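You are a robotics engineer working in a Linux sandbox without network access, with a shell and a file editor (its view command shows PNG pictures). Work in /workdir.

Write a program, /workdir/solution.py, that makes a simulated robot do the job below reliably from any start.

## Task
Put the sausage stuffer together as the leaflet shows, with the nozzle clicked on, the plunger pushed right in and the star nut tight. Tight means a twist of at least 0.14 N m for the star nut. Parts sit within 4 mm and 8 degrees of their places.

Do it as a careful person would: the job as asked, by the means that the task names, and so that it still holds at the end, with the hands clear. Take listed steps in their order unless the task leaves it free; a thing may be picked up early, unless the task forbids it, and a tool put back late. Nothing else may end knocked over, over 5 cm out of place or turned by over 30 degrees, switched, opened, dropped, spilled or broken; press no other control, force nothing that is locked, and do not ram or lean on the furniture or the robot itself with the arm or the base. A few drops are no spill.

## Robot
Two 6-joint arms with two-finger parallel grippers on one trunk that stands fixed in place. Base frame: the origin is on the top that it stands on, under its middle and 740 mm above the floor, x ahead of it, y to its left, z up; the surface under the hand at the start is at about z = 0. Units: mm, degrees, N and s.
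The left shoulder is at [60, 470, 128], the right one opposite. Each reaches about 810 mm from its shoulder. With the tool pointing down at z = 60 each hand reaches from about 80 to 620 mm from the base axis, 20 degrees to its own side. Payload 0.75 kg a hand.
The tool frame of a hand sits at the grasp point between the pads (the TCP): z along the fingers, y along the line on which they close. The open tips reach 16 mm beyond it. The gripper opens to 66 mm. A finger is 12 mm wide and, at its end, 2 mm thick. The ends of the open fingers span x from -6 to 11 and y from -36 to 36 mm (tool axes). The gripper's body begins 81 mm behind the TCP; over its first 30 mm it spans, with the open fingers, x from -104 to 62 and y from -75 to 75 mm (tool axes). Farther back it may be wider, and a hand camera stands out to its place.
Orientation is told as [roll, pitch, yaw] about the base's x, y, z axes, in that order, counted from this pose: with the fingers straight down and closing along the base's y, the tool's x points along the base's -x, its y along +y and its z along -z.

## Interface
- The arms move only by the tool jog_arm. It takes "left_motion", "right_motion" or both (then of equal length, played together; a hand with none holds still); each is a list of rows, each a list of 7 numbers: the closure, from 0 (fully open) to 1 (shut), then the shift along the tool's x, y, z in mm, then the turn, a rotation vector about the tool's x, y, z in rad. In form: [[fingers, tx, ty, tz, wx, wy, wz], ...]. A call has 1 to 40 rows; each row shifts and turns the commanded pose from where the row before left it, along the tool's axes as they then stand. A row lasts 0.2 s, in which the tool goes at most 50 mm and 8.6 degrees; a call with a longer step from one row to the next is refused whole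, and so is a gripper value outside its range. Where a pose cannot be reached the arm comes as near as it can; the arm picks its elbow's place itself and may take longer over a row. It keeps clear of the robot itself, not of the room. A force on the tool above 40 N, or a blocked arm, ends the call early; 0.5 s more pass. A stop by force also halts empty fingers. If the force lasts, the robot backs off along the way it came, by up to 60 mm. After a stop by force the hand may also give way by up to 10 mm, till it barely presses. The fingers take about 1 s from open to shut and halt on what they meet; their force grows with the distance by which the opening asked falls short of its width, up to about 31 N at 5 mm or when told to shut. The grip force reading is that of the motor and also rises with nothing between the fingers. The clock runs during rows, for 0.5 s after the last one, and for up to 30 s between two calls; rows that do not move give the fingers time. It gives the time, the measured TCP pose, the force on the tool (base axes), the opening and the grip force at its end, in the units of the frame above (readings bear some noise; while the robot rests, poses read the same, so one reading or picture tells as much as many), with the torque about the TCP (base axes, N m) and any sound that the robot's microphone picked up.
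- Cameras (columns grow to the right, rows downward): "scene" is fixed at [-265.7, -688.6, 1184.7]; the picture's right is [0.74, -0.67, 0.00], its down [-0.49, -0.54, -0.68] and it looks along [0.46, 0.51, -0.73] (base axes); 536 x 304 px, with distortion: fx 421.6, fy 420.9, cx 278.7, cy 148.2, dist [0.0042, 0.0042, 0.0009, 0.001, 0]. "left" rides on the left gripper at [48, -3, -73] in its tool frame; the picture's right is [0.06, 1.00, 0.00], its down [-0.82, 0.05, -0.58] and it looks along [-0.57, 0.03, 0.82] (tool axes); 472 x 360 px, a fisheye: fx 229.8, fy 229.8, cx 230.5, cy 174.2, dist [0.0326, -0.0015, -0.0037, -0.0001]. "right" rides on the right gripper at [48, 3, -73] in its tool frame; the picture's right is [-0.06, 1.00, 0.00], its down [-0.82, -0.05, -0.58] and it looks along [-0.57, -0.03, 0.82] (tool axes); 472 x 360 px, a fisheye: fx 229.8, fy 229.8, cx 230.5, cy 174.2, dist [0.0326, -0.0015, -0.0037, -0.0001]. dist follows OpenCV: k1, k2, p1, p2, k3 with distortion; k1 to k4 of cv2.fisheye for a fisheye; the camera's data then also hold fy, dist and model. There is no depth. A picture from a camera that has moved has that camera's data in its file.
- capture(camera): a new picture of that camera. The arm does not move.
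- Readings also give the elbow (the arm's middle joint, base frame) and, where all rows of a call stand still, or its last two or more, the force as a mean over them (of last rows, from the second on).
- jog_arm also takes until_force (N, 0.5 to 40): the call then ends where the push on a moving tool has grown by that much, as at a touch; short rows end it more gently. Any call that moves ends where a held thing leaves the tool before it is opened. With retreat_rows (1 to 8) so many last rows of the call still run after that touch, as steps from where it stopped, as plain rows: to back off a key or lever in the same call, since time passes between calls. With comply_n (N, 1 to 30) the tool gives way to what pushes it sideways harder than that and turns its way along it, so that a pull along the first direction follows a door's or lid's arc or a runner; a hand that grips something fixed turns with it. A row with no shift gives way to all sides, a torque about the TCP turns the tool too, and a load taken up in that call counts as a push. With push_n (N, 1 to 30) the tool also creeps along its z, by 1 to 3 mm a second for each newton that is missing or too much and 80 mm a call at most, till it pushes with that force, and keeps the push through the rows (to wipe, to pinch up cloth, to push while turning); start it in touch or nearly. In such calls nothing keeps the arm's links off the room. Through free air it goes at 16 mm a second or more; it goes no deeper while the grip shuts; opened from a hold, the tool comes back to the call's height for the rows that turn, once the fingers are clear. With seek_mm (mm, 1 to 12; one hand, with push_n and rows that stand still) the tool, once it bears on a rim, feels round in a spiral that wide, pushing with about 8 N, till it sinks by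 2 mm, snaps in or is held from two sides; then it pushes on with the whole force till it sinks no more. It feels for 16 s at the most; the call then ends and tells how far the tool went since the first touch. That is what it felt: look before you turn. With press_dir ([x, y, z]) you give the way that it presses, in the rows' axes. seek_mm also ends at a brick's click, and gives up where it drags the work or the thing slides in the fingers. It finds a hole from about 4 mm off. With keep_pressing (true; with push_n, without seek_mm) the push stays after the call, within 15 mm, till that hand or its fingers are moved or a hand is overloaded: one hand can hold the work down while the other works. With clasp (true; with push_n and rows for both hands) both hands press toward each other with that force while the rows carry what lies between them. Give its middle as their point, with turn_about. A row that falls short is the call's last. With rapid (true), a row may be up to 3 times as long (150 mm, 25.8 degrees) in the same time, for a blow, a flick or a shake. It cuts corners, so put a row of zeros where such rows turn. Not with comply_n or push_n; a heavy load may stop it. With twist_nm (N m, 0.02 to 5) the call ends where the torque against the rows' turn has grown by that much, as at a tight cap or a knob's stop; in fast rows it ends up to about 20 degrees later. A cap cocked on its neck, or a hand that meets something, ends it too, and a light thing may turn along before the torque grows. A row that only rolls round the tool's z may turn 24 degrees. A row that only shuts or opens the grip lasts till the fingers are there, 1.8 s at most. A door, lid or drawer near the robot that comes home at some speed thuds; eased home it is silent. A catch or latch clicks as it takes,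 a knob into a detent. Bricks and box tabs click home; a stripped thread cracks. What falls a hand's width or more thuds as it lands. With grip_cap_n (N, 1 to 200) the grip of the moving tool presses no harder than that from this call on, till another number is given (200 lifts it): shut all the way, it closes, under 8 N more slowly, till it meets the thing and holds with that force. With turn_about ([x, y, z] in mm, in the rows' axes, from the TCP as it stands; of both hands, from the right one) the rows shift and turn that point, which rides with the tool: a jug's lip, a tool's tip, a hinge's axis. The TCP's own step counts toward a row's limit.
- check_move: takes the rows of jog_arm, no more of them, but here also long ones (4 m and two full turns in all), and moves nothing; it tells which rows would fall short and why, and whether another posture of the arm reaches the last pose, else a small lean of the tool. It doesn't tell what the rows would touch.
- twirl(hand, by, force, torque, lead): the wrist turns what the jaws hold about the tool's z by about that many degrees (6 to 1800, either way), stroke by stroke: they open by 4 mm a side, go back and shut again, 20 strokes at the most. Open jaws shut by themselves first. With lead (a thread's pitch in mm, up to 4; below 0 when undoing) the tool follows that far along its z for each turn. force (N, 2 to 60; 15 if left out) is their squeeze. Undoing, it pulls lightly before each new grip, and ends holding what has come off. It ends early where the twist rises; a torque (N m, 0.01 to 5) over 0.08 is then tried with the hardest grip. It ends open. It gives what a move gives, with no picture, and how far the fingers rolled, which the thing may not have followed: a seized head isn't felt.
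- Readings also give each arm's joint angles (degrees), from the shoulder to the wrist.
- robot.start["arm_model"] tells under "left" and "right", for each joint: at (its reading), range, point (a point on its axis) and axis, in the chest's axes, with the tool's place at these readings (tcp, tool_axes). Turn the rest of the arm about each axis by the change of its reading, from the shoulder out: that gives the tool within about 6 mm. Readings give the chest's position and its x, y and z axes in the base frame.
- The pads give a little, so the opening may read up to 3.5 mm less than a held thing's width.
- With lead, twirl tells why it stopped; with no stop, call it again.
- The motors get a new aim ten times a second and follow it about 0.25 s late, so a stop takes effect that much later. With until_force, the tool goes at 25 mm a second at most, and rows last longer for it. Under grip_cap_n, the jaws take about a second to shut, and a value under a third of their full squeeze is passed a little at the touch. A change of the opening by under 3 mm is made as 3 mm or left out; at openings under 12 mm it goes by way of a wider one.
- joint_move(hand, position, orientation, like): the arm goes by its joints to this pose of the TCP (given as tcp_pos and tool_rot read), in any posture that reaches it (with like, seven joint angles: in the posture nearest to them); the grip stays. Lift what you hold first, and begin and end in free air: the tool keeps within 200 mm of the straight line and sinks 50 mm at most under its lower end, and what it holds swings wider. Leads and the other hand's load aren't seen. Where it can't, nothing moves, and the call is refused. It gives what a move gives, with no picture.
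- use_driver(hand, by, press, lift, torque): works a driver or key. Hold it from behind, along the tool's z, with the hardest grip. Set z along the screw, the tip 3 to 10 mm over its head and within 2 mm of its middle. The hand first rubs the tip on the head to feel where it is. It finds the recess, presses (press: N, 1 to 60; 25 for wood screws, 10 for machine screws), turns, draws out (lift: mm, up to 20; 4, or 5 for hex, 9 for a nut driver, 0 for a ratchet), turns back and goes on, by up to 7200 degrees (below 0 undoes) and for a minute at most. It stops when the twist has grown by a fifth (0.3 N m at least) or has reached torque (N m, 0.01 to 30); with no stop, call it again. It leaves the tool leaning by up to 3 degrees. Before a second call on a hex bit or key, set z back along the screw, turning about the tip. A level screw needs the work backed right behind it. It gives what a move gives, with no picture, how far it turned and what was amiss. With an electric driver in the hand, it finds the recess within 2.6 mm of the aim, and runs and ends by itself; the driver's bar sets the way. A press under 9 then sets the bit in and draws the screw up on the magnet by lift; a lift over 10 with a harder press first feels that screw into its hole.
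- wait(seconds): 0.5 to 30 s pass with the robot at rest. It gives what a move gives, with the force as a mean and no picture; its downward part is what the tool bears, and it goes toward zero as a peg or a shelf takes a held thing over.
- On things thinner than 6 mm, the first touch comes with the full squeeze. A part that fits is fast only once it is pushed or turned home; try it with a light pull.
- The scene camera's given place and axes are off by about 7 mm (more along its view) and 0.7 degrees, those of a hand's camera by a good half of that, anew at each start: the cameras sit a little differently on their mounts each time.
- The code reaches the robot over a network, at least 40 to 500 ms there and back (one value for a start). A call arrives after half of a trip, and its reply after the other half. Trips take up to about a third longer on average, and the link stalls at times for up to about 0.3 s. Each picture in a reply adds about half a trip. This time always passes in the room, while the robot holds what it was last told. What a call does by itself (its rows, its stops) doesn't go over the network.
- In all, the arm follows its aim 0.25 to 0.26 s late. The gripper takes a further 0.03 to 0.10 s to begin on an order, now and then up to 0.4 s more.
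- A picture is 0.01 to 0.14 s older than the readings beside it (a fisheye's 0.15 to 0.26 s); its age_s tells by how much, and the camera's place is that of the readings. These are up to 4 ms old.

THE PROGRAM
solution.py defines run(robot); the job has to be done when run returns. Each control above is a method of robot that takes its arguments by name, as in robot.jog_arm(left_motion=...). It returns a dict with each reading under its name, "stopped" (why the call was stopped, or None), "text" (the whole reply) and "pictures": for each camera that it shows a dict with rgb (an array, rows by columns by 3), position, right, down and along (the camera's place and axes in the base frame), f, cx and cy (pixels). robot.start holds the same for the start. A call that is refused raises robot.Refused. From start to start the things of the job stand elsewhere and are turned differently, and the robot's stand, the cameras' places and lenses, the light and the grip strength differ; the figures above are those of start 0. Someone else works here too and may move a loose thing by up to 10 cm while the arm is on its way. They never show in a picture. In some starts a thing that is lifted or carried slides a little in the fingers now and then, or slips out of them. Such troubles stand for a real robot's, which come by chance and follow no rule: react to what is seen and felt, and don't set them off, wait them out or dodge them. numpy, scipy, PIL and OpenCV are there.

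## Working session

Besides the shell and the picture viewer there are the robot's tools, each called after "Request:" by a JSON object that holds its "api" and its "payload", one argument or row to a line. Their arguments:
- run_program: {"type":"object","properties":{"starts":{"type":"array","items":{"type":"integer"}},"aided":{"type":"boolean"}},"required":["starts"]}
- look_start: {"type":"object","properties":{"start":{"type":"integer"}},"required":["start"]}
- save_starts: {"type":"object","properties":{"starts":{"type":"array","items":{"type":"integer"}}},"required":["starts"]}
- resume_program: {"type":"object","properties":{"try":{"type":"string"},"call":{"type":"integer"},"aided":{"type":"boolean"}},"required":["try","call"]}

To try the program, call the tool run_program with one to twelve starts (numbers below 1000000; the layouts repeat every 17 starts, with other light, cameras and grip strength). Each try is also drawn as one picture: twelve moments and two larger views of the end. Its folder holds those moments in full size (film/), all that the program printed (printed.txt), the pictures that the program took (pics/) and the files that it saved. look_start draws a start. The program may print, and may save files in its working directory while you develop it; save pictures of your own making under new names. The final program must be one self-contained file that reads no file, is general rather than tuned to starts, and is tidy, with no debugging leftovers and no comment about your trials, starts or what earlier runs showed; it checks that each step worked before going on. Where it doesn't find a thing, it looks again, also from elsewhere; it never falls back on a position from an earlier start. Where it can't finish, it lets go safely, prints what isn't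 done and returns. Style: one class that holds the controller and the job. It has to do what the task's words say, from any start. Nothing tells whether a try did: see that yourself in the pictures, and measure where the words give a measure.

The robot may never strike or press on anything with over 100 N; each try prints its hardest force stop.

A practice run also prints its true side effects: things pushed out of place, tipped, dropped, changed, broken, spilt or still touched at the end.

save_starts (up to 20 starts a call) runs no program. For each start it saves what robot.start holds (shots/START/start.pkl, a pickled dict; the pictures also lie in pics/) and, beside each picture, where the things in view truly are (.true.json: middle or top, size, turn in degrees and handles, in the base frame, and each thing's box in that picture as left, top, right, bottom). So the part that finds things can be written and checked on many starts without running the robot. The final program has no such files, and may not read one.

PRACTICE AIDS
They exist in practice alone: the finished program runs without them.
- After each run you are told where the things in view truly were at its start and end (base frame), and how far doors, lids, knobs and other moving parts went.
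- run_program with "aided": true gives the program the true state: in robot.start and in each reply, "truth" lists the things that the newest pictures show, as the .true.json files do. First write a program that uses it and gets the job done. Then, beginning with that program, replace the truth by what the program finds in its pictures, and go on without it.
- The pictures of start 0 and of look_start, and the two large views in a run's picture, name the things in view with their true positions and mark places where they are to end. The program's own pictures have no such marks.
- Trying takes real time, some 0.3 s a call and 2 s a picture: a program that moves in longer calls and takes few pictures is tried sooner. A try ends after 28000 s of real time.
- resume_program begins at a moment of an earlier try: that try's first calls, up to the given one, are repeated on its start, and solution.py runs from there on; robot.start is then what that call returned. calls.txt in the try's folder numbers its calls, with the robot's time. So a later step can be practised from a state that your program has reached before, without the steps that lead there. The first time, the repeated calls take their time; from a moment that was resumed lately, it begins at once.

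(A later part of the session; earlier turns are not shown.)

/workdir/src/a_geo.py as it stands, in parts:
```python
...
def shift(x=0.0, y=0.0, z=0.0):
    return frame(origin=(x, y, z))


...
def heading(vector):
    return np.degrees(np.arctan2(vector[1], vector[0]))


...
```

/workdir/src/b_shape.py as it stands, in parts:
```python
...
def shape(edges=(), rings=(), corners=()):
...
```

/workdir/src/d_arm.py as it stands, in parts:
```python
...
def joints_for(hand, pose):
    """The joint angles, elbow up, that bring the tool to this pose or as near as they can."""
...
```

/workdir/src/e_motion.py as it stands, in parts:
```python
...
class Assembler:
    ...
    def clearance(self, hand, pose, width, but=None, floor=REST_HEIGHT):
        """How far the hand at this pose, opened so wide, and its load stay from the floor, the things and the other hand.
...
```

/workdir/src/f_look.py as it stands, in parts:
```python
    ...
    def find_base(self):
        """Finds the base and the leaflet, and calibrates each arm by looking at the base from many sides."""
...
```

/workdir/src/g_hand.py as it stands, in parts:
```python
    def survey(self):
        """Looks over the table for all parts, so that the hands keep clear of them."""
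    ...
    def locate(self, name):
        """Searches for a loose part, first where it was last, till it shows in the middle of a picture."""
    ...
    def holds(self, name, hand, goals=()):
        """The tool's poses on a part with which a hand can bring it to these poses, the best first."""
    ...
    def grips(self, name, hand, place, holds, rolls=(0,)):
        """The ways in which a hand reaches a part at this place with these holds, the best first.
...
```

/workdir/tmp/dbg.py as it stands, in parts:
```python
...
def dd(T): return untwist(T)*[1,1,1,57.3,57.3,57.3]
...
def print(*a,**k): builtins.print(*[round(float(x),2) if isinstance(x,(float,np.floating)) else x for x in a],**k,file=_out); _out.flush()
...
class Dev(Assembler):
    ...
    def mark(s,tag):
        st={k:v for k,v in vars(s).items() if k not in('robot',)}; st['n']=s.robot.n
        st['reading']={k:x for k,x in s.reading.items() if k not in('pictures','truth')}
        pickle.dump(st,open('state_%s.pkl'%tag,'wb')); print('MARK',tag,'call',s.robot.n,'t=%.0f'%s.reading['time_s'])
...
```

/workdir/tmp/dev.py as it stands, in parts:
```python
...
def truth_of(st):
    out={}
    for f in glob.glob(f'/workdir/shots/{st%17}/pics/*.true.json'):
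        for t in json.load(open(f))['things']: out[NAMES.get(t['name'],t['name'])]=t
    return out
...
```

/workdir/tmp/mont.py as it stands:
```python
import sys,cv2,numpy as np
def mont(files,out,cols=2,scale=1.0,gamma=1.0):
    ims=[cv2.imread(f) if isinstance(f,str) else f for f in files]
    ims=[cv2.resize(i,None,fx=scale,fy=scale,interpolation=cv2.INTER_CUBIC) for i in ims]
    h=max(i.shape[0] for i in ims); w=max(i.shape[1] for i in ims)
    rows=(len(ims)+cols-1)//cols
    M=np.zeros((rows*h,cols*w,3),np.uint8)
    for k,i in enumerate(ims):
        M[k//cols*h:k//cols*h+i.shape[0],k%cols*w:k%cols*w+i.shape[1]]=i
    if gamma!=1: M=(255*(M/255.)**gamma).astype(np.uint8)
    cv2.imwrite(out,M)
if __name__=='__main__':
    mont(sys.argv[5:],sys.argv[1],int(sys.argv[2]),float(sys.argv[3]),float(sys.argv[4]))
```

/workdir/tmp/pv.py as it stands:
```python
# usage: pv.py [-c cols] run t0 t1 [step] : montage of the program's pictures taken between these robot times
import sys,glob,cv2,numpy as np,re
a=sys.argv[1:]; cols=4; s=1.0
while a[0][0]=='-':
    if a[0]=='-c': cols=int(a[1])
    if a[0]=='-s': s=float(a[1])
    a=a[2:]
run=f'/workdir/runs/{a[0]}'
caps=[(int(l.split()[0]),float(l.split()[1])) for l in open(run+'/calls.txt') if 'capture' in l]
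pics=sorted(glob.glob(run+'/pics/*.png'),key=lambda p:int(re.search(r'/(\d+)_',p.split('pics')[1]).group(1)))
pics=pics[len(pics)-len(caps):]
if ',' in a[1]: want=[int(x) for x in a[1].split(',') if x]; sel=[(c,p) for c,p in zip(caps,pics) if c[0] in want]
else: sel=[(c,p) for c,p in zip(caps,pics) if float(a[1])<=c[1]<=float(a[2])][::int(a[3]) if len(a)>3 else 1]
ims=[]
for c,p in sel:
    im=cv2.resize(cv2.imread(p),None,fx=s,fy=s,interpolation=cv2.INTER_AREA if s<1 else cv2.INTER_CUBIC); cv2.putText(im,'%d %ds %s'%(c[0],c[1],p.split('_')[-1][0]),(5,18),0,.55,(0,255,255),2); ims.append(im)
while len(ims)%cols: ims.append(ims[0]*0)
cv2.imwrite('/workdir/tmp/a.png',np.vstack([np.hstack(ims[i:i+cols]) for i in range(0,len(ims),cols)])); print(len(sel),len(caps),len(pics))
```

View /workdir/runs/057_start85/film.png

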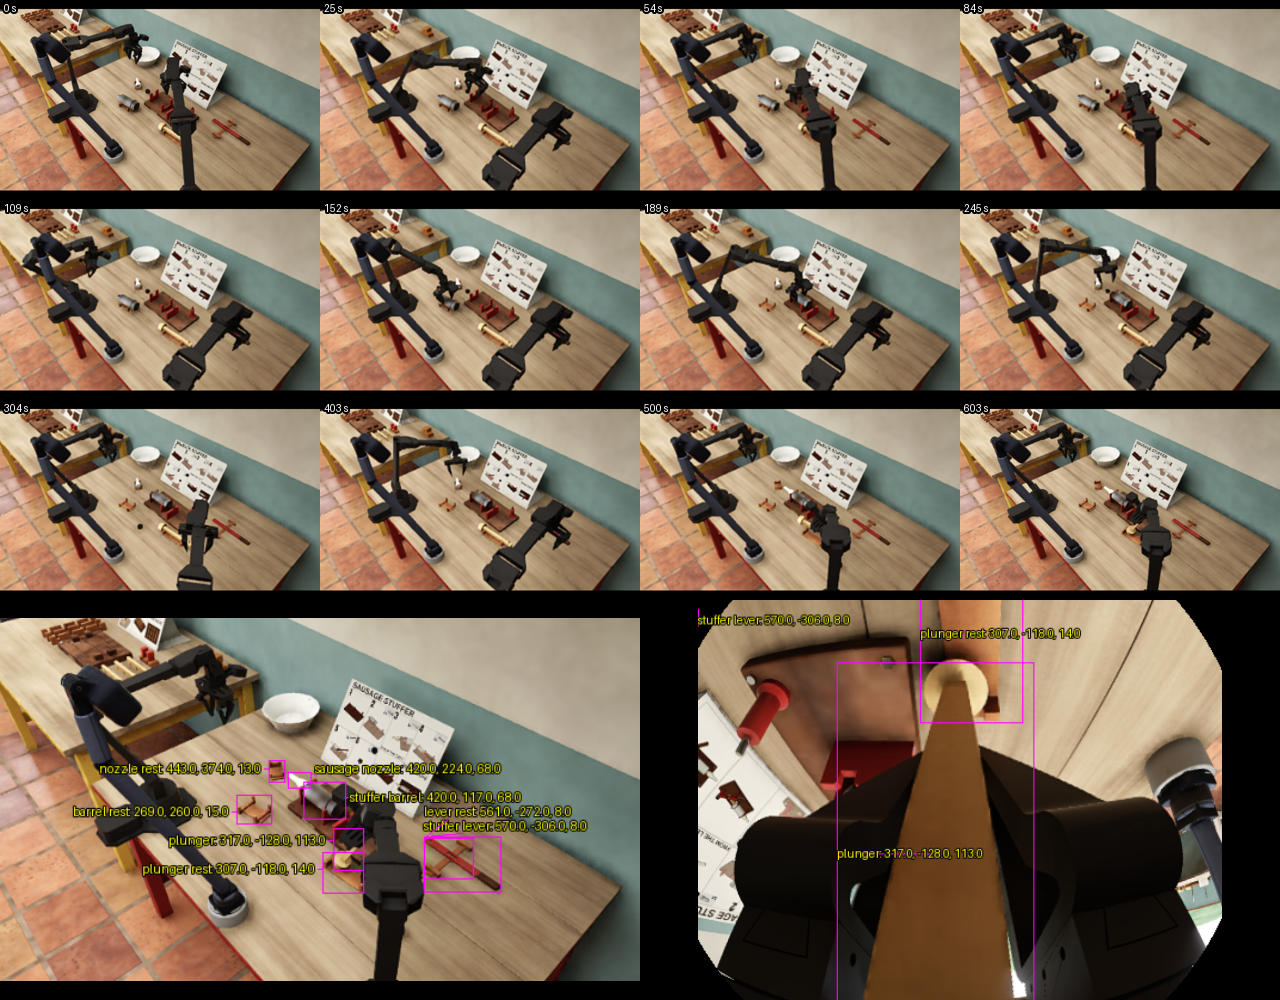

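```bash
cd /workdir && grep -h '"plunger": Record(heights' tmp/src_old*/c_things.py | cut -c1-140; for r in runs/04[5-9]_* runs/05[1245]_*; do [ -f $r/dbg.txt ] && echo "$r $(grep -h 'gauge' $r/dbg.txt | grep plunger | cut -c1-150 | head -3 | tr '\n' '|')"; done | cut -c1-420 | head -30; cat tmp/dbg.py | head -60; cat tmp/x3.py; cat mk.sh
```

```text
    "plunger": Record(heights=(18, 30), width=15, gape=40, spots=(15, 0, 28), facing=180, depth=11, lean=20, round=False, sides=1),
    "plunger": Record(heights=(18, 30), width=15, gape=40, spots=(15, 0, 28), facing=180, depth=11, lean=20, round=False, sides=1),
    "plunger": Record(heights=(18, 30), width=15, gape=40, spots=(15, 0, 28), facing=180, depth=11, lean=20, round=False, sides=1),
    "plunger": Record(heights=(18, 30), width=15, gape=40, spots=(15, 0, 28), facing=180, depth=11, lean=20, round=False, sides=1),
    "plunger": Record(heights=(18, 30), width=15, gape=40, spots=(15, 0, 28), facing=180, depth=11, lean=20,
    "plunger": Record(heights=(18, 30), width=15, gape=40, spots=(15, 0, 28), facing=180, depth=11, lean=20,
    "plunger": Record(heights=(18, 30), width=15, gape=40, spots=(15, 0, 28), facing=180, depth=11, lean=20,
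runs/046_start52   gauge#59 s0.81 w93 l0.00 [213.2 -64.9  88.5] ypr -109.2 0.7 0.2 plunger 15.0 [-0.2 -0.5  0.2 -0.6 -0.1 -0.3]|  gauge#60 s0.86 w96 l0.00 [429.2 -68.8 134.6] ypr -89.6 -0.4 0.1 plunger 15.0 [ 0.9 -0.5 -0.1  0.2  0.1 -0.3]|  gauge#61,62 s0.64 w137 l0.00 [427.2 -67.4 110.3] ypr -89.3 -0.2 -0.4 plunger 15.0 [-2.2  0.3 -0.6 -0.4 -0.6  0.1]|
runs/046_start54   gauge#59 s0.86 w96 l0.00 [ 289.7 -127.1   92.1] ypr -96.1 0.4 1.3 plunger 15.1 [-0.2  0.   0.6 -0.  -0.3  0.3]|  gauge#60 s0.87 w97 l0.00 [414.  -71.9 132.8] ypr -89.8 -1.0 -0.5 plunger 15.1 [ 0.1 -0.  -0.6  0.   0.5 -0.1]|  gauge#61,62 s0.70 w143 l0.00 [413.  -72.3 108.5] ypr -89.3 0.2 -1.3 plunger 15.1 [-1.8  0.2 -0.5 -0.6 -0.8  0.2]|
runs/046_start55   gauge#59 s0.85 w110 l0.00 [ 127.6 -170.4   89.8] ypr -117.1 0.1 -3.8 plunger 15.0 [ 0.6 -0.2  0.9  0.3  0.1 -0.2]|  gauge#60 s0.89 w121 l0.00 [324.2 -68.3 133.3] ypr -89.8 0.6 0.5 plunger 15.0 [-0.5  0.8  0.   1.  -0.2 -0. ]|  gauge#61,62 s0.76 w170 l0.00 [323.5 -70.8 107.4] ypr -90.2 0.7 -0.0 plunger 15.0 [-0.1 -0.4 -0.4  0.4 -0.   0.2]|
runs/046_start60   gauge#59 s0.80 w88 l0.00 [249.7 -74.   87.9] ypr -96.0 -0.1 -0.5 plunger 15.1 [-0.3 -0.  -0.6  0.1  0.2 -0. ]|  gauge#60 s0.86 w96 l0.00 [428.9 -70.2 135.4] ypr -90.1 -0.5 -0.7 plunger 15.1 [-0.4 -0.2  0.3  0.1 -0.1 -0.1]|  gauge#61,62 s0.62 w130 l0.00 [425.8 -67.8 108.8] ypr -89.8 1.5 0.4 plunger 15.1 [-1.9 -0.  -1.4  0.3 -1.6 -0. ]|
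runs/047_start43 
runs/047_start50 
runs/047_start55 
runs/047_start60 
runs/048_start49   gauge#63 s0.88 w110 l0.00 [ 116.1 -195.1   90.9] ypr -67.2 0.6 -0.0 plunger 15.0 [ 0.9 -1.2 -0.4  0.3  0.2 -0.2]|  gauge#64 s0.90 w113 l0.00 [ 318.6 -176.6  132.7] ypr -90.3 -0.8 -0.2 plunger 15.0 [ 0.5  0.5  0.   0.4 -0.1  0.2]|  gauge#65,66 s0.79 w169 l0.00 [ 315.7 -173.9  108. ] ypr -90.3 0.8 -0.6 plunger 15.0 [-1.3 -0.4 -0.6  0.  -0.1  0.2]|
runs/048_start52   gauge#64 s0.81 w92 l0.00 [211.6 -63.6  88.3] ypr -108.7 0.5 -1.1 plunger 15.0 [ 0.3 -0.5  0.6 -0.8 -0.2 -0.2]|  gauge#65 s0.84 w96 l0.00 [428.4 -68.1 132.3] ypr -89.0 -0.4 -0.0 plunger 15.0 [-0.1 -0.2 -0.7  0.2  0.2 -0.2]|  gauge#66,67 s0.65 w138 l0.00 [427.9 -66.3 107.9] ypr -89.0 0.1 -1.1 plunger 15.0 [-2.7 -0.3 -0.4 -0.4 -0.8  0.1]|
runs/048_start55   gauge#63 s0.84 w101 l0.00 [ 126.1 -170.8   92.4] ypr -116.9 -0.1 -4.6 plunger 15.0 [ 0.5 -0.1  0.2  0.1  0.2 -0. ]|  gauge#64 s0.90 w111 l0.00 [323.9 -70.5 134.4] ypr -90.1 0.6 -0.9 plunger 15.0 [-0.   0.8  0.4 -0.  -0.3 -0.1]|  gauge#65,66 s0.71 w154 l0.00 [322.  -67.6 107.6] ypr -89.1 -0.8 1.8 plunger 15.0 [-4.   0.  -0.9  1.5 -0.7  0. ]|
runs/048_start57   gauge#63 s0.82 w88 l0.00 [ 221.2 -129.1   92.5] ypr -114.7 -0.2 0.9 plunger 15.1 [ 0.3 -0.4  0.2  0.1  0.1 -0.5]|  gauge#64 s0.87 w98 l0.00 [419.1 -66.9 131.3] ypr -88.7 -0.1 -0.2 plunger 15.1 [-0.5  0.8  0.   0.9 -0.2  0.1]|  gauge#65,66 s0.70 w147 l0.00 [418.1 -66.4 112.2] ypr -89.8 0.1 -0.4 plunger 15.1 [-1.   0.7 -1.4  0.1 -0.8 -0.1]|
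runs/048_start58   gauge#47 s0.85 w70 l0.00 [198.7 -21.7  88.7] ypr -65.7 0.3 -0.8 plunger 15.2 [ 0.2 -0.3  0.1  0.  -0.1 -0.5]|  gauge#48 s0.83 w70 l0.00 [421.9  28.7 136.1] ypr -90.8 0.7 0.3 plunger 15.2 [ 0.4 -0.1 -0.3  0.2  0.1  0. ]|  gauge#49,50 s0.64 w121 l0.00 [421.1  31.4 109.6] ypr -89.2 -0.6 -1.7 plunger 15.2 [-4.4 -0.6  0.2 -1.3 -0.2  0.2]|
runs/048_start60   gauge#63 s0.83 w91 l0.00 [248.3 -71.9  89. ] ypr -95.4 -0.3 -0.2 plunger 15.1 [-0.3 -0.2 -0.4  0.   0.   0. ]|  gauge#64 s0.85 w93 l0.00 [427.8 -69.4 134.6] ypr -89.7 -0.4 -0.5 plunger 15.1 [ 0.2  0.4  0.1 -0.  -0.  -0.1]|  gauge#65,66 s0.63 w131 l0.00 [425.3 -68.2 108.4] ypr -90.0 1.0 -0.1 plunger 15.1 [-2.  -0.6 -1.4  0.5 -1.3  0. ]|
runs/049_start43 
runs/049_start50 
runs/049_start55 
runs/051_start62   gauge#59 s0.83 w98 l0.00 [192.4 -34.1  90.6] ypr -87.2 0.8 1.3 plunger 15.1 [-0.   1.   0.7  1.2 -0.4  0.7]|  gauge#60 s0.88 w103 l0.00 [421.9 -73.8 133.4] ypr -90.1 -0.9 2.3 plunger 15.1 [-1.2 -0.1 -1.1  2.6  0.5 -0.2]|  gauge#61,62 s0.75 w155 l0.00 [420.  -73.3 112.2] ypr -90.0 0.6 -1.5 plunger 15.1 [-1.3  0.  -0.7 -0.6 -0.7  0. ]|
runs/051_start63   gauge#43 s0.87 w72 l0.00 [223.7  52.6  84.9] ypr -72.3 0.6 -1.1 plunger 15.2 [-1.3 -0.4  0.5  0.1 -0.  -0.5]|  gauge#44 s0.87 w71 l0.00 [415.9  28.6 137.1] ypr -90.1 0.1 0.5 plunger 15.2 [ 0.2 -0.4 -0.2  0.1  0.1 -0.1]|  gauge#45,46 s0.66 w132 l0.00 [414.7  30.3 112.1] ypr -89.5 0.1 -0.2 plunger 15.2 [-0.8 -0.5 -0.   0.  -0.1  0.2]|
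runs/052_start49   gauge#64 s0.88 w111 l0.00 [ 115.3 -195.6   90.6] ypr -67.0 0.3 -0.7 plunger 15.0 [ 1.2 -1.5 -0.1  0.4  0.  -0.3]|  gauge#65 s0.90 w113 l0.00 [ 317.9 -176.2  133.3] ypr -90.5 -0.8 -0.4 plunger 15.0 [ 0.6  0.6 -0.2  0.1  0.1  0.1]|  gauge#66,67 s0.79 w169 l0.00 [ 316.7 -174.4  108.5] ypr -90.5 0.6 -0.4 plunger 15.0 [-1.7 -0.2 -0.5  0.  -0.3  0.2]|
runs/052_start52   gauge#65 s0.81 w91 l0.00 [213.1 -64.3  90.8] ypr -108.6 0.6 0.1 plunger 15.0 [ 0.5 -0.1  0.4  0.1 -0.2  0. ]|  gauge#66 s0.87 w98 l0.00 [427.9 -67.9 134.3] ypr -89.2 -0.9 -0.1 plunger 15.0 [ 0.3 -0.8 -0.3  0.2  0.1 -0.3]|  gauge#67 s0.86 w96 l0.00 [427.  -66.2 157.4] ypr -89.4 -0.4 -0.2 plunger 15.0 [-0.3  0.1 -0.1  0.1  0.1 -0.1]|
runs/052_start55   gauge#78 s0.85 w101 l0.00 [ 127.  -171.8   90.5] ypr -116.9 -0.1 -3.8 plunger 15.0 [ 0.7 -0.1  0.3  0.3  0.3 -0.1]|  gauge#79 s0.90 w110 l0.00 [326.2 -67.9 135.2] ypr -89.5 0.4 -0.1 plunger 15.0 [-0.   1.1  0.1  0.1 -0.4 -0. ]|  gauge#80,81 s0.74 w159 l0.00 [322.7 -69.  112.3] ypr -89.4 0.5 0.6 plunger 15.0 [-1.9 -0.9  0.   1.  -0.2 -0.1]|
runs/052_start60   gauge#75 s0.82 w89 l0.00 [247.9 -71.7  89.2] ypr -95.8 0.2 -0.7 plunger 15.1 [-0.2  0.3  0.1  0.   0.  -0.4]|  gauge#76 s0.86 w94 l0.00 [427.6 -68.5 135.6] ypr -89.7 -0.6 -0.2 plunger 15.1 [-0.  -0.1 -0.3  0.1  0.1  0.1]|  gauge#77,78 s0.63 w127 l0.00 [426.5 -67.5 108.6] ypr -89.7 0.4 -0.8 plunger 15.1 [-1.7  0.  -0.4 -0.2 -0.8  0.2]|
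runs/052_start62   gauge#79 s0.84 w91 l0.00 [190.5 -34.8  87.3] ypr -87.6 0.7 0.8 plunger 15.1 [ 0.8  0.5  1.  -0.7 -0.3  0.5]|  gauge#88 s0.91 w99 l0.00 [191.2 -44.6  91.8] ypr -87.4 0.7 10.6 plunger 15.1 [ 0.1  0.8  1.7 -0.1  0.  -0.4]|  gauge#89 s0.82 w89 l0.00 [ 366.8 -182.5   88.5] ypr 179.5 -0.8 -0.1 plunger 15.1 [-0.3 -0.4 -0.6  0.   0.7 -0.1]|
runs/052_start63   gauge#47 s0.86 w73 l0.00 [226.1  53.4  84.4] ypr -71.2 0.9 -0.6 plunger 15.2 [-0.2 -0.5  0.7  0.  -0.2  0.5]|  gauge#48 s0.88 w74 l0.00 [417.7  28.4 134.9] ypr -90.0 -0.1 0.2 plunger 15.2 [-0.  -0.3 -0.6  0.1  0.1 -0. ]|  gauge#49,50 s0.66 w131 l0.00 [415.3  31.1 112.8] ypr -89.7 -0.4 -0.7 plunger 15.2 [-0.9 -0.4  0.3 -0.4  0.1  0.2]|
runs/054_start69   gauge#60 s0.78 w87 l0.00 [212.6 -67.   86.5] ypr -108.2 0.5 1.5 plunger 15.0 [ 0.1  0.6  0.2 -0.1  0.4  0.1]|  gauge#61 s0.86 w96 l0.00 [431.  -70.4 133.7] ypr -88.9 -0.7 -0.2 plunger 15.0 [ 0.1 -0.4  0.   0.1 -0.  -0. ]|  gauge#62,63 s0.61 w127 l0.00 [426.4 -67.4 107.7] ypr -89.4 1.4 0.1 plunger 15.0 [-2.  -0.1 -1.4  0.4 -1.4 -0. ]|
runs/054_start71   gauge#59 s0.83 w96 l0.00 [ 288.6 -129.6   89.6] ypr -96.7 0.1 0.4 plunger 15.0 [ 0.   1.  -0.2 -0.   0.5 -0.2]|  gauge#60 s0.85 w96 l0.00 [413.9 -75.3 135.2] ypr -88.9 -0.3 -0.4 plunger 15.0 [ 0.9 -0.3  0.3 -0.1 -0.6 -0. ]|  gauge#61,62 s0.68 w141 l0.00 [413.  -71.5 110.2] ypr -90.1 0.4 -0.7 plunger 15.0 [-2.7  0.4 -0.7 -0.5 -0.6 -0. ]|
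runs/054_start72   gauge#60 s0.85 w102 l0.00 [ 124.  -173.2   89.4] ypr -117.0 0.4 -4.3 plunger 15.0 [ 0.1 -0.1 -0.5  0.2  0.4 -0.2]|  gauge#61 s0.89 w108 l0.00 [323.4 -68.8 133.3] ypr -89.9 0.8 0.2 plunger 15.0 [-0.1 -0.4  0.2  0.6 -0.4 -0.1]|  gauge#62,63 s0.78 w169 l0.00 [322.1 -71.4 109.8] ypr -89.6 0.2 -0.5 plunger 15.0 [-0.5 -0.1  0.3 -0.3 -0.1  0. ]|
runs/054_start73   gauge#60 s0.78 w88 l0.00 [253.4 -99.9  90.4] ypr -93.8 0.5 2.0 plunger 15.1 [ 0.3 -0.9  0.9  0.2 -0.3  0. ]|  gauge#61 s0.85 w99 l0.00 [376.9 -19.8 135.6] ypr -90.0 -0.9 -0.1 plunger 15.1 [ 0.5 -0.4 -0.9  0.1  0.5 -0.3]|  gauge#62,63 s0.66 w140 l0.00 [374.6 -18.3 110.8] ypr -90.0 0.5 0.4 plunger 15.1 [-2.3  0.6 -0.4  0.9 -0.7  0.1]|
runs/054_start75   gauge#43 s0.79 w88 l0.00 [200.4 -22.7  86.9] ypr -65.6 0.5 -0.9 plunger 15.0 [ 0.   0.7  0.3  0.5  0.  -0.3]|  gauge#44 s0.72 w82 l0.00 [420.8  29.1 133.3] ypr -90.2 0.2 -0.4 plunger 15.0 [-0.9 -0.3 -0.5 -0.4  0.1 -0.1]|  gauge#45,46 s0.63 w139 l0.00 [419.8  29.9 111.2] ypr -89.6 0.0 -0.5 plunger 15.0 [ 0.3 -0.2  0.   0.4 -0.3  0.1]|


import pickle, time as _time, base64, zlib, traceback
np.set_printoptions(suppress=True,linewidth=200,precision=1)
def dd(T): return untwist(T)*[1,1,1,57.3,57.3,57.3]
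import builtins
_out=open('dbg.txt','w')
def print(*a,**k): builtins.print(*[round(float(x),2) if isinstance(x,(float,np.floating)) else x for x in a],**k,file=_out); _out.flush()
class Proxy:
    def __init__(s,r): s._r=r; s.n=0; s.start=r.start; s.Refused=r.Refused; s.calls=[]
    def __getattr__(s,k):
        f=getattr(s._r,k)
        def g(**a):
            r=f(**a); s.n+=1
            s.calls.append((s.n,k,a,{q:x for q,x in r.items() if q not in('pictures','truth')}))
            extra=[l for l in r['text'].split('\n') if not l.startswith(('time_s','left_','right_','chest','left joints','right joints'))]
            if (extra and k!='capture') or r['stopped']: print('   [%d] TEXT'%s.n,r['stopped'],extra)
            return r
        return g
class Dev(Assembler):
    log=[]
    def __init__(s,robot):
        super().__init__(Proxy(robot))
        if 'STATE' in globals():
            st=pickle.loads(zlib.decompress(base64.b64decode(STATE))); s.robot.n=st.pop('n'); vars(s).update(st)
            s.reading=s.robot._r.start
            if 'left_tcp_pos' not in s.reading: s.reading=st['reading']
    def mark(s,tag):
        st={k:v for k,v in vars(s).items() if k not in('robot',)}; st['n']=s.robot.n
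        st['reading']={k:x for k,x in s.reading.items() if k not in('pictures','truth')}
        pickle.dump(st,open('state_%s.pkl'%tag,'wb')); print('MARK',tag,'call',s.robot.n,'t=%.0f'%s.reading['time_s'])
    def note(s,tag,view=None,found=None,*more):
        vs=view if isinstance(view,list) and view and isinstance(view[0],Record) else [view] if isinstance(view,Record) and hasattr(view,'lens') else []
        if vs:
            name='base' if tag=='base' else more[0]; view=vs[0]
            for v in vs: v.fits=getattr(v,'fits',[])+[(name,inv(v.pose)@found.pose)]
            if tag=='base': print('  base#%d %s sup %.2f w %d'%(view.n,view.hand,found.support,found.weight),dd(inv(s.places['base'])@found.pose))
            else: print('  %s#%s s%.2f w%d l%.2f'%(tag,','.join(str(v.n) for v in vs),found.support,found.weight,getattr(found,'likeness',0)),found.pose[:3,3],'ypr %.1f %.1f %.1f'%(heading(found.pose[:,0]),np.degrees(np.arcsin(found.pose[2,0])),np.degrees(np.arcsin(found.pose[2,1]))),*more)
        else: print('%.0fs [%d]'%(s.reading['time_s'],s.robot.n),tag,*[x for x in (view,found,*more) if x is not None])
    def snap(s,hand):
        v=super().snap(hand); v.n=len(s.log); v.reading={k:x for k,x in s.reading.items() if k!='pictures'}; v.places=dict(s.places)
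        v.arms=pickle.loads(pickle.dumps(s.arms)); s.log.append(v)
        for o in s.log[:-(17 if "leaflet" not in s.places else 7)]:
            if o.light is not None: o.colour=o.light=o.edge_maps=o.tones=None
        return v
    def dump(s):
        for v in s.log: v.colour=v.light=v.edge_maps=v.tones=None
        pickle.dump(dict(views=s.log,places=s.places,arms=s.arms,calls=s.robot.calls),open('log.pkl','wb'))
def run(robot):
    a=Dev(robot); t=_time.process_time()
    try: script(a)
    except Exception: print(traceback.format_exc()); builtins.print(traceback.format_exc()[-300:])
    finally: a.dump(); print('cpu',_time.process_time()-t,'rss MB',__import__('resource').getrusage(0).ru_maxrss/1024)
def script(a): a.run()
cd /workdir; cat src/a_geo.py src/b_shape.py src/c_things.py src/c_vision.py src/c_find.py src/[d-h]_*.py "$@" > solution.py; python3 -m py_compile solution.py
```

```bash
cd /workdir && cat src/a_geo.py src/b_shape.py | head -210; cat tmp/dev.py; cat tmp/xf.py; cat tmp/tidy.py
```

```text
"""Puts the sausage stuffer together: barrel, nozzle, plunger, lever and star nut.

The parts are found by fitting outline models to the hand cameras' pictures. The stuffer's base
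serves as the calibration target for both arms. Units are mm, degrees, N and s; poses are 4 x 4
matrices in the robot's base frame unless told otherwise.
"""
import itertools
from types import SimpleNamespace as Record

import cv2
import numpy as np
from scipy.spatial import ConvexHull
from scipy.spatial.transform import Rotation

X, Y, Z = np.eye(3)


# ---------------------------------------------------------------- poses

def frame(rotation=np.eye(3), origin=(0, 0, 0)):
    pose = np.eye(4)
    pose[:3, :3], pose[:3, 3] = rotation, origin
    return pose


def shift(x=0.0, y=0.0, z=0.0):
    return frame(origin=(x, y, z))


def twist(step):
    """The pose given by a shift and a rotation vector (rad)."""
    return frame(cv2.Rodrigues(np.array(step[3:], float))[0], step[:3])


def untwist(pose):
    return np.r_[pose[:3, 3], Rotation.from_matrix(pose[:3, :3]).as_rotvec()]


def turn(axis, degrees):
    return twist(np.r_[0, 0, 0, axis * np.radians(degrees)])


def inv(pose):
    return frame(pose[:3, :3].T, -pose[:3, :3].T @ pose[:3, 3])


def apply(pose, points):
    return np.asarray(points, float) @ pose[:3, :3].T + pose[:3, 3]


def adjoint(pose):
    """Carries a small twist from the pose's own axes into those of its parent."""
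    rotation = pose[:3, :3]
    return np.block([[rotation, np.cross(pose[:3, 3], rotation.T).T], [0 * rotation, rotation]])


def unit(vectors):
    return vectors / (np.linalg.norm(vectors, axis=-1, keepdims=True) + 1e-12)


def angle(first, second):
    return np.degrees(np.arccos(np.clip(unit(first) @ unit(second), -1, 1)))


def heading(vector):
    return np.degrees(np.arctan2(vector[1], vector[0]))


def tilt_of(pose):
    return angle(pose[:3, 2], Z)


def spread(mm, degrees):
    """The covariance of a twist with these deviations (one number, or one for each axis)."""
    return np.diag(np.r_[np.ones(3) * mm, np.ones(3) * np.radians(degrees)] ** 2)


def between(first, second, share):
    return first @ twist(untwist(inv(first) @ second) * share)


# ---------------------------------------------------------------- shapes
# A shape has `edges` (samples: point, tangent and the normals of the two faces that meet there),
# `rings` (slices of round surfaces: centre, axis, radius, and the normal's axial and radial part),
# `skin` (points on both), `hulls` (the planes of its convex pieces) and `corners` (their points).

SAMPLE_STEP = 2.5


def shape(edges=(), rings=(), corners=()):
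    edges, rings = np.array(edges, float).reshape(-1, 4, 3), np.array(rings, float).reshape(-1, 9)
    centre, axis, radius = rings[::2, :3], rings[::2, 3:6], rings[::2, 6:7]
    across = unit(np.cross(axis, (1, 2, 3)))
    skin = [edges[::2, 0]] + [centre + radius * (x * across + y * np.cross(axis, across)) for x, y, _ in circle(1)]
    return Record(edges=edges, rings=rings, skin=np.concatenate(skin), corners=list(corners),
                  hulls=[np.unique(ConvexHull(c).equations.round(6), axis=0) for c in corners])


def edge(start, end, first, second):
    count = max(1, round(np.linalg.norm(end - start) / SAMPLE_STEP))
    return [(start + (end - start) * (k + 0.5) / count, unit(end - start), first, second) for k in range(count)]


def block(corners):
    """A convex solid with flat faces."""
    hull, edges = ConvexHull(corners), []
    for k, (face, neighbours) in enumerate(zip(hull.simplices, hull.neighbors)):
        for other in neighbours[neighbours > k]:
            normals = hull.equations[[k, other], :3]
            if angle(*normals) > 12:
                edges += edge(*hull.points[np.intersect1d(face, hull.simplices[other])], *normals)
    return shape(edges, corners=[hull.points])


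def box(xs, ys, zs):
    return block(list(itertools.product(xs, ys, zs)))


def circle(radius, count=16):
    around = (np.arange(count) + 0.5) * 2 * np.pi / count
    return radius * np.c_[np.cos(around), np.sin(around), 0 * around]


def rim(outline, normal):
    """The mouth of a hole in a face with this normal."""
    outline = np.array(outline, float)
    return shape([e for start, end in zip(outline, np.roll(outline, -1, 0)) for e in edge(start, end, normal, normal)])


def lathe(*profile):
    """A round solid about z, from its (height, radius) pairs in rising order."""
    profile = np.array(profile, float)
    runs = np.diff(profile, axis=0)
    normals = unit(np.c_[-runs[:, 1], runs[:, 0]])
    edges, rings, corners = [], [], []
    for (height, radius), first, second in zip(profile[1:], normals, normals[1:]):
        if angle(first, second) > 30:
            edges += [(radius * out + height * Z, np.cross(Z, out), first[0] * Z + first[1] * out, second[0] * Z + second[1] * out)
                      for out in circle(1, max(12, int(2 * np.pi * radius / SAMPLE_STEP)))]
    for start, run, normal in zip(profile, runs, normals):
        if normal[1] > 0.3:
            count = max(1, round(run[0] / SAMPLE_STEP))
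            rings += [(0, 0, height, *Z, radius, *normal) for height, radius in start + np.outer(np.arange(count) + 0.5, run / count)]
            corners.append(np.concatenate([circle(radius) + height * Z for height, radius in (start, start + run)]))
    return shape(edges, rings, corners)


def moved(body, pose):
    edges, rings = body.edges @ pose[:3, :3].T, body.rings.copy()
    edges[:, 0] += pose[:3, 3]
    rings[:, :3], rings[:, 3:6] = apply(pose, rings[:, :3]), rings[:, 3:6] @ pose[:3, :3].T
    return shape(edges, rings, [apply(pose, c) for c in body.corners])


def gap(body, points):
    """About how far each point lies outside the shape; below zero inside."""
    return np.min([(points @ h[:, :3].T + h[:, 3]).max(1) for h in body.hulls], axis=0)


def apart(firsts, seconds):
    """About how far apart two lists of (shape, pose) pairs are, up to 40 mm; below zero where they overlap."""
    least = 40.0
    for (body, pose), (other, place) in (*itertools.product(firsts, seconds), *itertools.product(seconds, firsts)):
        points, corners = apply(inv(pose) @ place, other.skin), np.concatenate(body.corners)
        near = ((points > corners.min(0) - max(least, 0)) & (points < corners.max(0) + max(least, 0))).all(1)
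        if near.any():
            least = min(least, gap(body, points[near]).min())
    return least


def joined(*bodies, fused=False):
    """Several shapes as one. Fused ones show no edge where they touch."""
    edges = [b.edges[np.all([gap(o, b.edges[:, 0]) > 0.05 for o in bodies if o is not b], axis=0)] if fused else b.edges
             for b in bodies]
    return shape(np.concatenate(edges), np.concatenate([b.rings for b in bodies]), [c for b in bodies for c in b.corners])


def outline(body, eye):
    """The samples of a shape that show as edges from this point: points and tangents."""
    points, tangents, first, second = body.edges.transpose(1, 0, 2)
    sight = unit(eye - points)
    facing = np.maximum((first * sight).sum(1), (second * sight).sum(1)) > 0.02
    found = [(points[facing], tangents[facing])]
    centre, axis, (radius, axial, radial) = body.rings[:, :3], body.rings[:, 3:6], body.rings[:, 6:].T[..., None]
    height = ((eye - centre) * axis).sum(1, keepdims=True)
    across = eye - centre - height * axis
    cosine = (radius - height * axial / radial) / np.linalg.norm(across, axis=1, keepdims=True)
    grazed = abs(cosine[:, 0]) < 0.98
    for side in (1, -1):
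        out = cosine * unit(across) + side * np.sqrt(np.maximum(1 - cosine ** 2, 0)) * np.cross(axis, unit(across))
        found.append(((centre + radius * out)[grazed], (radial * axis - axial * out)[grazed]))
    return [np.concatenate(column) for column in zip(*found)]


def hidden(body, eye, points, margin):
    """Which of the points the shape, grown by the margin, hides from the eye."""
    result = np.zeros(len(points), bool)
    for hull in body.hulls:
        slope = (points - eye) @ hull[:, :3].T
        crossing = -(hull[:, :3] @ eye + hull[:, 3] - margin) / np.where(slope == 0, 1e-9, slope)
        enters = np.where(slope < 0, crossing, 0).max(1)
        leaves = np.where(slope >= 0, crossing, np.inf).min(1)
        result |= (enters < leaves) & (enters < 1)
    return result
import sys,pickle,glob,time
sys.path.insert(0,'/workdir/tmp')
from mont import mont
ORDER=['a_geo','b_shape','c_things','c_vision','c_find','d_arm','e_motion','f_look','g_hand','h_job']
import os
for _f in ORDER:
    if os.path.exists(f'/workdir/src/{_f}.py') and _f<'e': exec(compile(open(f'/workdir/src/{_f}.py').read(),_f,'exec'))
exec(compile(''.join(open(f'/workdir/src/{_f}.py').read() for _f in ORDER if _f>='e' and os.path.exists(f'/workdir/src/{_f}.py')),'cls','exec'))
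np.set_printoptions(suppress=True,linewidth=200,precision=2)
def draw(view,items,s=2,gamma=.75,hiders=(),mask=True,crop=None):
    im=cv2.resize(np.ascontiguousarray(view.lens['rgb'][:,:,::-1]),None,fx=s,fy=s,interpolation=cv2.INTER_CUBIC)
    im=(255*(im/255.)**gamma).astype(np.uint8)
    if mask:
        b=cv2.resize(view.blocked,None,fx=s,fy=s,interpolation=cv2.INTER_NEAREST); im[(b-cv2.erode(b,np.ones((2,2))))>0]=(255,0,255)
    for k,(m,T) in enumerate(items):
        v=seen_edges(view,m,T,[it for j,it in enumerate(items) if j!=k]+list(hiders))
        for p in v.pixels: cv2.circle(im,tuple(np.round(((p+.5)*s-.5)*16).astype(int)),int(6+2*s),[(0,255,0),(255,255,0),(0,255,255),(255,128,0)][k%4],-1,cv2.LINE_AA,4)
    if crop is not None:
        c,r=crop; c=project(view,apply(inv(view.pose),c)); r=np.ones(2,int)*r
        x,y=np.clip(c,r,np.array([472,360])-r).astype(int); im=im[(y-r[1])*s:(y+r[1])*s,(x-r[0])*s:(x+r[0])*s]
    return np.ascontiguousarray(im[::-1,::-1])
def readpose(r,h): return frame(Rotation.from_euler('xyz',r[h+'_tool_rot'],degrees=True).as_matrix(),r[h+'_tcp_pos'])@turn(Y,180)
def dd(T): return untwist(T)*[1,1,1,57.3,57.3,57.3]
import json
NAMES={'stuffer barrel':'barrel','plunger':'plunger','stuffer lever':'lever','sausage nozzle':'nozzle','star nut':'nut','leaflet':'leaflet'}
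def truth_of(st):
    out={}
    for f in glob.glob(f'/workdir/shots/{st%17}/pics/*.true.json'):
        for t in json.load(open(f))['things']: out[NAMES.get(t['name'],t['name'])]=t
    return out
def load(path):
    d=pickle.load(open(path,'rb'))
    for v in d['views']:
        w=make_view(v.lens); v.colour,v.light=w.colour,w.light
    return d
HEIGHT=dict(barrel=42,nozzle=30,plunger=32,lever=10,nut=11,leaflet=0)
def rect(v,T,xs,ys,s=10,plane=None):
    eye=apply(inv(T),v.pose[:3,3]); 
    side=unit(np.cross(X,eye*[0,1,1])) if plane is None else plane
    gx,gy=np.meshgrid(np.arange(xs[0],xs[1],1/s),np.arange(ys[0],ys[1],1/s))
    P=gx[...,None]*X+gy[...,None]*side
    im=cv2.remap(np.ascontiguousarray(v.lens['rgb'][:,:,::-1]),project(v,apply(inv(v.pose)@T,P)).astype(np.float32),None,cv2.INTER_CUBIC)
    for x in range(int(np.ceil(xs[0]/5))*5,xs[1],5):
        c=int((x-xs[0])*s); im[:12 if x%10 else 22,c]=(0,0,255); im[-12:,c]=(0,0,255); im[::6,c]=(0,255,0)
        if x%10==0: cv2.putText(im,str(x),(c+2,32),0,.45,(0,0,255),1)
    for y in range(int(np.ceil(ys[0]/5))*5,ys[1],5):
        im[int((y-ys[0])*s),::6]=(0,255,0)
    cv2.putText(im,'eye %d %d'%(eye[0],np.hypot(*eye[1:])),(5,im.shape[0]-18),0,.5,(0,0,0),1)
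    return im
def ray(v,px,py,s=1,off=(0,0)):
    """ray (camera axes) of a pixel in the rotated, scaled viewer picture"""
    u=471-(off[0]+(px+.5)/s-.5); w=359-(off[1]+(py+.5)/s-.5); L=v.lens
    p=cv2.fisheye.undistortPoints(np.array([[[u,w]]],float),np.array([[L['f'],0,L['cx']],[0,L['fy'],L['cy']],[0,0,1]]),np.array(L['dist'][:4],float))[0,0]
    return unit(np.r_[p,1])
def hit(v,T,r,axis,val):
    C=inv(T)@v.pose; d=C[:3,:3]@r; return C[:3,3]+d*(val-C[axis,3])/d[axis]
def script(a):
    """whole job; each step with a part fails once while the watcher stands by, or when the part hangs over its seat"""
    orient,seen,count=a.orient,set(),{}
    pick=int(a.robot.start['left_tcp_pos'][0]*10)%3
    def o2(*hands):
        views=orient(*hands)
        name=a.arms[hands[0]].load
        import inspect
        callers=[f.function for f in inspect.stack()]
        if name and not {'pass_on','roll_back'}&set(callers):
            count[name]=count.get(name,0)+1
            if count[name]==1+(pick+len(name))%2:
                print('Setback INJECT',name,hands); raise Setback('injected')
        return views
    type(a).orient=lambda s,*k: o2(*k)
    a.run()
import re, glob, ast, sys
files=['a_geo','b_shape','c_things','c_vision','c_find','d_arm','e_motion','f_look','g_hand','h_job']
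text=''.join(open(f'/workdir/src/{f}.py').read() for f in files)
out=[]
for line in text.split('\n'):
    s=line.strip()
    if s.startswith(('self.note(','self.mark(')) or '# self.note(' in s: continue
    out.append(line)
text='\n'.join(out)
tree=ast.parse(text)
assert 'note(' not in text and 'dd(' not in text.replace('add(','') and 'mark(' not in text
# unused locals and names
for fn in [n for n in ast.walk(tree) if isinstance(n,ast.FunctionDef)]:
    stores={n.id for n in ast.walk(fn) if isinstance(n,ast.Name) and isinstance(n.ctx,ast.Store)}|{a.arg for a in fn.args.args}
    loads={n.id for n in ast.walk(fn) if isinstance(n,ast.Name) and isinstance(n.ctx,ast.Load)}
    for x in stores-loads-{'_','self'}: print('unused local',fn.name,x)
names=set(re.findall(r'[A-Za-z_]\w*',text))
for x in names:
    if len(re.findall(r'\b'+x+r'\b',text))==1 and re.search(r'^(\s*def %s\b|%s\s*=)'%(x,x),text,re.M): print('unused name',x)
print('lines',text.count('\n'),'longest',max(map(len,out)))
open(sys.argv[1] if len(sys.argv)>1 else '/workdir/solution.py','w').write(text)
```

```bash
cd /workdir && cp -r src tmp/src_old9 && cat > solution.py <<'E'
def run(robot):
    print(robot.start['text'])
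    robot.capture(camera='right'); robot.capture(camera='scene')
    r=robot.wait(seconds=2); print(r['text'])
    robot.capture(camera='right')
E
```

```text
(no output)
```

Request:
{"api": "resume_program", "payload": {
  "try": "057_start85",
  "call": 325
}}

```text
start 85: the program ran to its end; ended at 506 s after 4 calls; force stops 0; side effects: st plunger is still touched; picture: runs/058_start85/film.png
truly, at the start (base frame, mm): stuffer barrel middle [273.0, 259.0, 42.0], turned 10.0 degrees; plunger middle [308.0, -132.0, 33.0], turned -83.0 degrees; stuffer lever middle [570.0, -306.0, 8.0], turned -90.0 degrees; sausage nozzle middle [446.0, 379.0, 30.0], turned -141.0 degrees; star nut middle [448.0, 276.0, 11.0], turned 154.0 degrees; nozzle rest middle [444.0, 374.0, 13.0], turned -121.0 degrees; plunger rest middle [307.0, -124.0, 14.0], turned -83.0 degrees; barrel rest middle [269.0, 260.0, 15.0], turned -80.0 degrees; lever rest middle [561.0, -272.0, 8.0], turned 180.0 degrees; leaflet middle [703.0, 117.0, 133.0], turned -89.0 degrees; meat basin middle [680.0, 580.0, 36.0], turned -90.0 degrees
truly, at the end (base frame, mm): stuffer barrel middle [420.0, 117.0, 68.0], turned -1.0 degrees; plunger middle [305.0, -142.0, 145.0], turned -83.0 degrees; stuffer lever middle [570.0, -306.0, 8.0], turned -90.0 degrees; sausage nozzle middle [420.0, 224.0, 68.0], turned -15.0 degrees; star nut middle [272.0, -337.0, 11.0], turned 136.0 degrees; plunger rest middle [304.0, -125.0, 14.0], turned -84.0 degrees; nozzle rest middle [443.0, 374.0, 13.0], turned -120.0 degrees; barrel rest middle [269.0, 260.0, 15.0], turned -80.0 degrees; lever rest middle [561.0, -272.0, 8.0], turned 180.0 degrees
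time_s: 503.2
left_tcp_pos: [298.1, 440.6, 263.9]
left_tool_rot: [-0.4, -0.4, 2.9]
left_force: [0.6, -0.4, 0.3]
left_torque: [0.01, -0.01, -0.02]
left_grip_width: 65.9
left_finger_force: 0.1
left_joint angles: [6.8, -22.4, 0.0, 105.6, 0.3, 96.4, 9.6]
left_elbow: [0.9, 477.0, 428.0]
right_tcp_pos: [304.4, -145.3, 180.4]
right_tool_rot: [0.4, -19.7, 95.7]
right_force: [0.4, 1.9, -4.1]
right_torque: [0.07, -0.03, -0.06]
right_grip_width: 15.1
right_finger_force: 32.4
right_joint angles: [45.6, 1.4, 0.0, 99.9, 16.6, 67.1, -55.2]
right_elbow: [106.9, -422.0, 427.0]
right joints allow a turn about the tool's z of: [230.0, -120.0]
chest position: [-0.1, -0.2, 128.0]
chest axes: [[1.0, 0.0, 0.0], [0.0, 1.0, 0.0], [0.0, 0.0, 1.0]]
time_s: 506.1
left_tcp_pos: [298.1, 440.6, 264.0]
left_tool_rot: [-0.4, -0.4, 2.9]
left_force: [0.9, -1.0, 0.1]
left_mean force: [0.77, 0.02, -0.08]
left_torque: [-0.04, -0.02, -0.01]
left_grip_width: 65.9
left_finger_force: 0.0
left_joint angles: [6.8, -22.4, 0.0, 105.6, 0.3, 96.4, 9.6]
left_elbow: [0.9, 477.0, 428.0]
right_tcp_pos: [304.9, -145.3, 181.4]
right_tool_rot: [0.3, -19.8, 95.8]
right_force: [1.3, 0.2, -4.3]
right_mean force: [0.54, 0.48, -3.98]
right_torque: [0.12, -0.04, -0.07]
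right_grip_width: 15.1
right_finger_force: 32.7
right_joint angles: [45.6, 1.3, 0.0, 99.7, 16.6, 67.1, -55.2]
right_elbow: [106.0, -423.0, 427.0]
chest position: [-0.1, -0.2, 128.0]
chest axes: [[1.0, 0.0, 0.0], [0.0, 1.0, 0.0], [0.0, 0.0, 1.0]]
```

```bash
cd /workdir && ls runs/058_start85/pics | tail -8; python3 - <<'E'
import cv2,glob,numpy as np
ps=sorted(glob.glob('runs/058_start85/pics/*.png'))[-3:]
ims=[cv2.imread(p) for p in ps]; ims=[cv2.resize(i,(int(i.shape[1]*360/i.shape[0]),360)) for i in ims]
cv2.imwrite('tmp/a.png',np.hstack(ims))
E
```

```text
369_right.json
369_right.png
370_scene.json
370_scene.png
372_right.json
372_right.png
```

View /workdir/tmp/a.png

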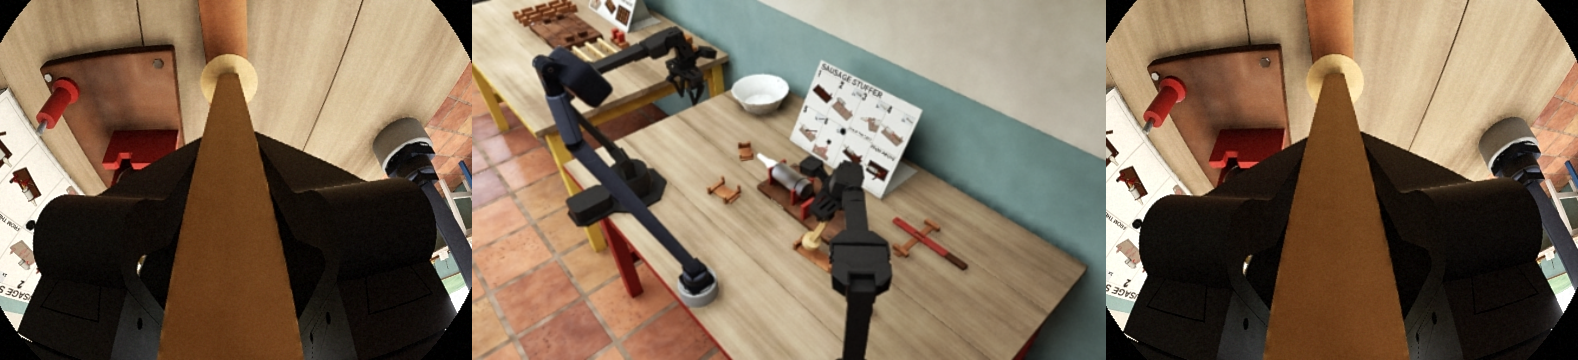

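```bash
cd /workdir && cp tmp/solution_056.py solution.py && cat > tmp/t89.py <<'E'
exec(open('/workdir/tmp/dev.py').read())
t=truth_of(89)
for k,v in t.items(): print(k,{a:b for a,b in v.items() if a in('middle','turned','turn','size')})
E
python3 tmp/t89.py; python3 tmp/pv.py -c 3 -s 0.8 057_start89 120 200; ls runs | grep -E 'start(4|21|38|55|72)$'; grep -h -E "plan|located" runs/054_start72/dbg.txt | head -5
```

```text
barrel {'size': [66.0, 66.0, 156.0]}
plunger {'size': [216.0, 48.0, 50.0]}
lever {'size': [249.0, 24.0, 14.0]}
nozzle {'size': [34.0, 34.0, 85.0]}
nut {'size': [32.0, 32.0, 22.0]}
nozzle rest {'size': [80.0, 48.0, 27.0]}
leaflet {'size': [420.0, 193.0, 265.0]}
barrel rest {'size': [100.0, 70.0, 31.0]}
lever rest {'size': [180.0, 50.0, 16.0]}
6 27 27
024_start4
025_start4
026_start4
027_start4
028_start4
030_start4
033_start21
034_start21
035_start38
045_start55
046_start55
047_start55
048_start55
049_start55
052_start55
053_start72
054_start72
  located#20 s0.62 w111 l0.99 [100.7 160.7  42.6] ypr -67.9 0.0 0.0 barrel
136s [67] plan 1.66 [  2.8   0.    7.2   0.  170.    0. ] [  2.8   1.9   7.   -1.9 168.6 -22.2]
144s [71] replan 1.66 [  2.8   0.    7.2   0.  170.    0. ] [  2.8   1.9   7.   -1.9 168.6 -22.2]
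  located#30 s0.90 w29 l0.96 [375.5 301.9  10.4] ypr -8.9 0.2 -0.0 nut
230s [135] plan 0.0 [  0.8   0.   12.7   0.  165.    0. ] [  0.8   0.   12.7   0.  165.    0. ]
```

View /workdir/tmp/a.png

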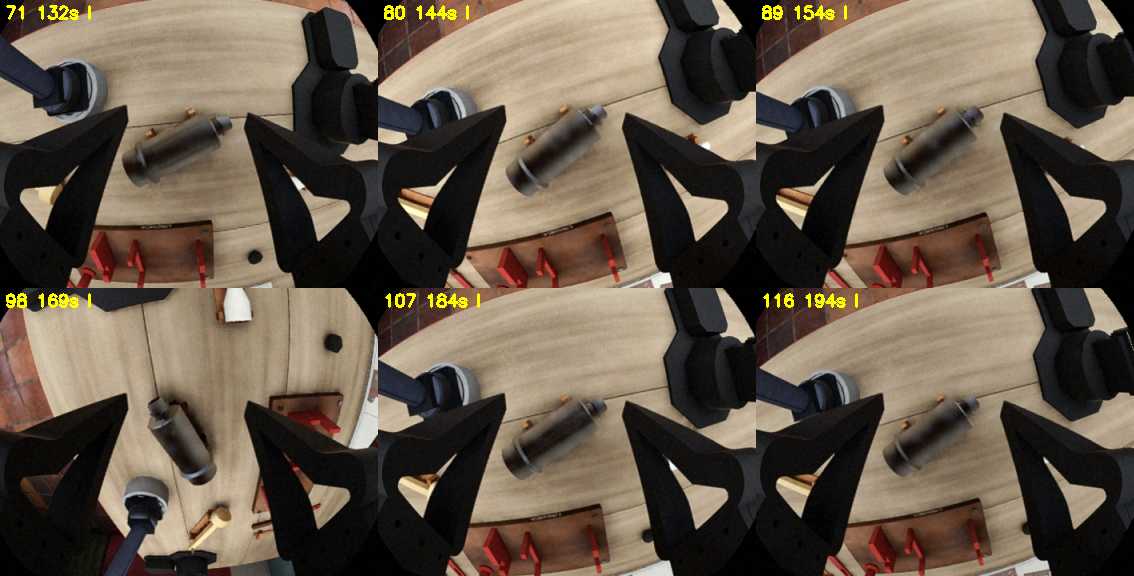

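```bash
cd /workdir && cat > tmp/xg.py <<'E'
def script(a):
    a.find_base(); a.survey(); a.mark('survey')
    a.locate('barrel'); a.mark('located')
    print({h:m.offsets for h,m in a.arms.items()})
    for k,p in a.places.items(): print(k,p[:3,3],heading(p[:,0]))
    seat=a.seat('barrel'); holds=a.holds('barrel','left',[seat,shift(z=60)@seat])
    plans=a.grips('barrel','left',a.places['barrel'],holds,range(-30,31,5))
    print(len(holds),len(plans))
    for p in plans[:20]: print(p.cost,dd(p.take),joints_for('left',p.tool),a.clearance('left',p.tool,66,'barrel',0))
E
sh mk.sh tmp/dbg.py tmp/xg.py
```

```text
(no output)
```

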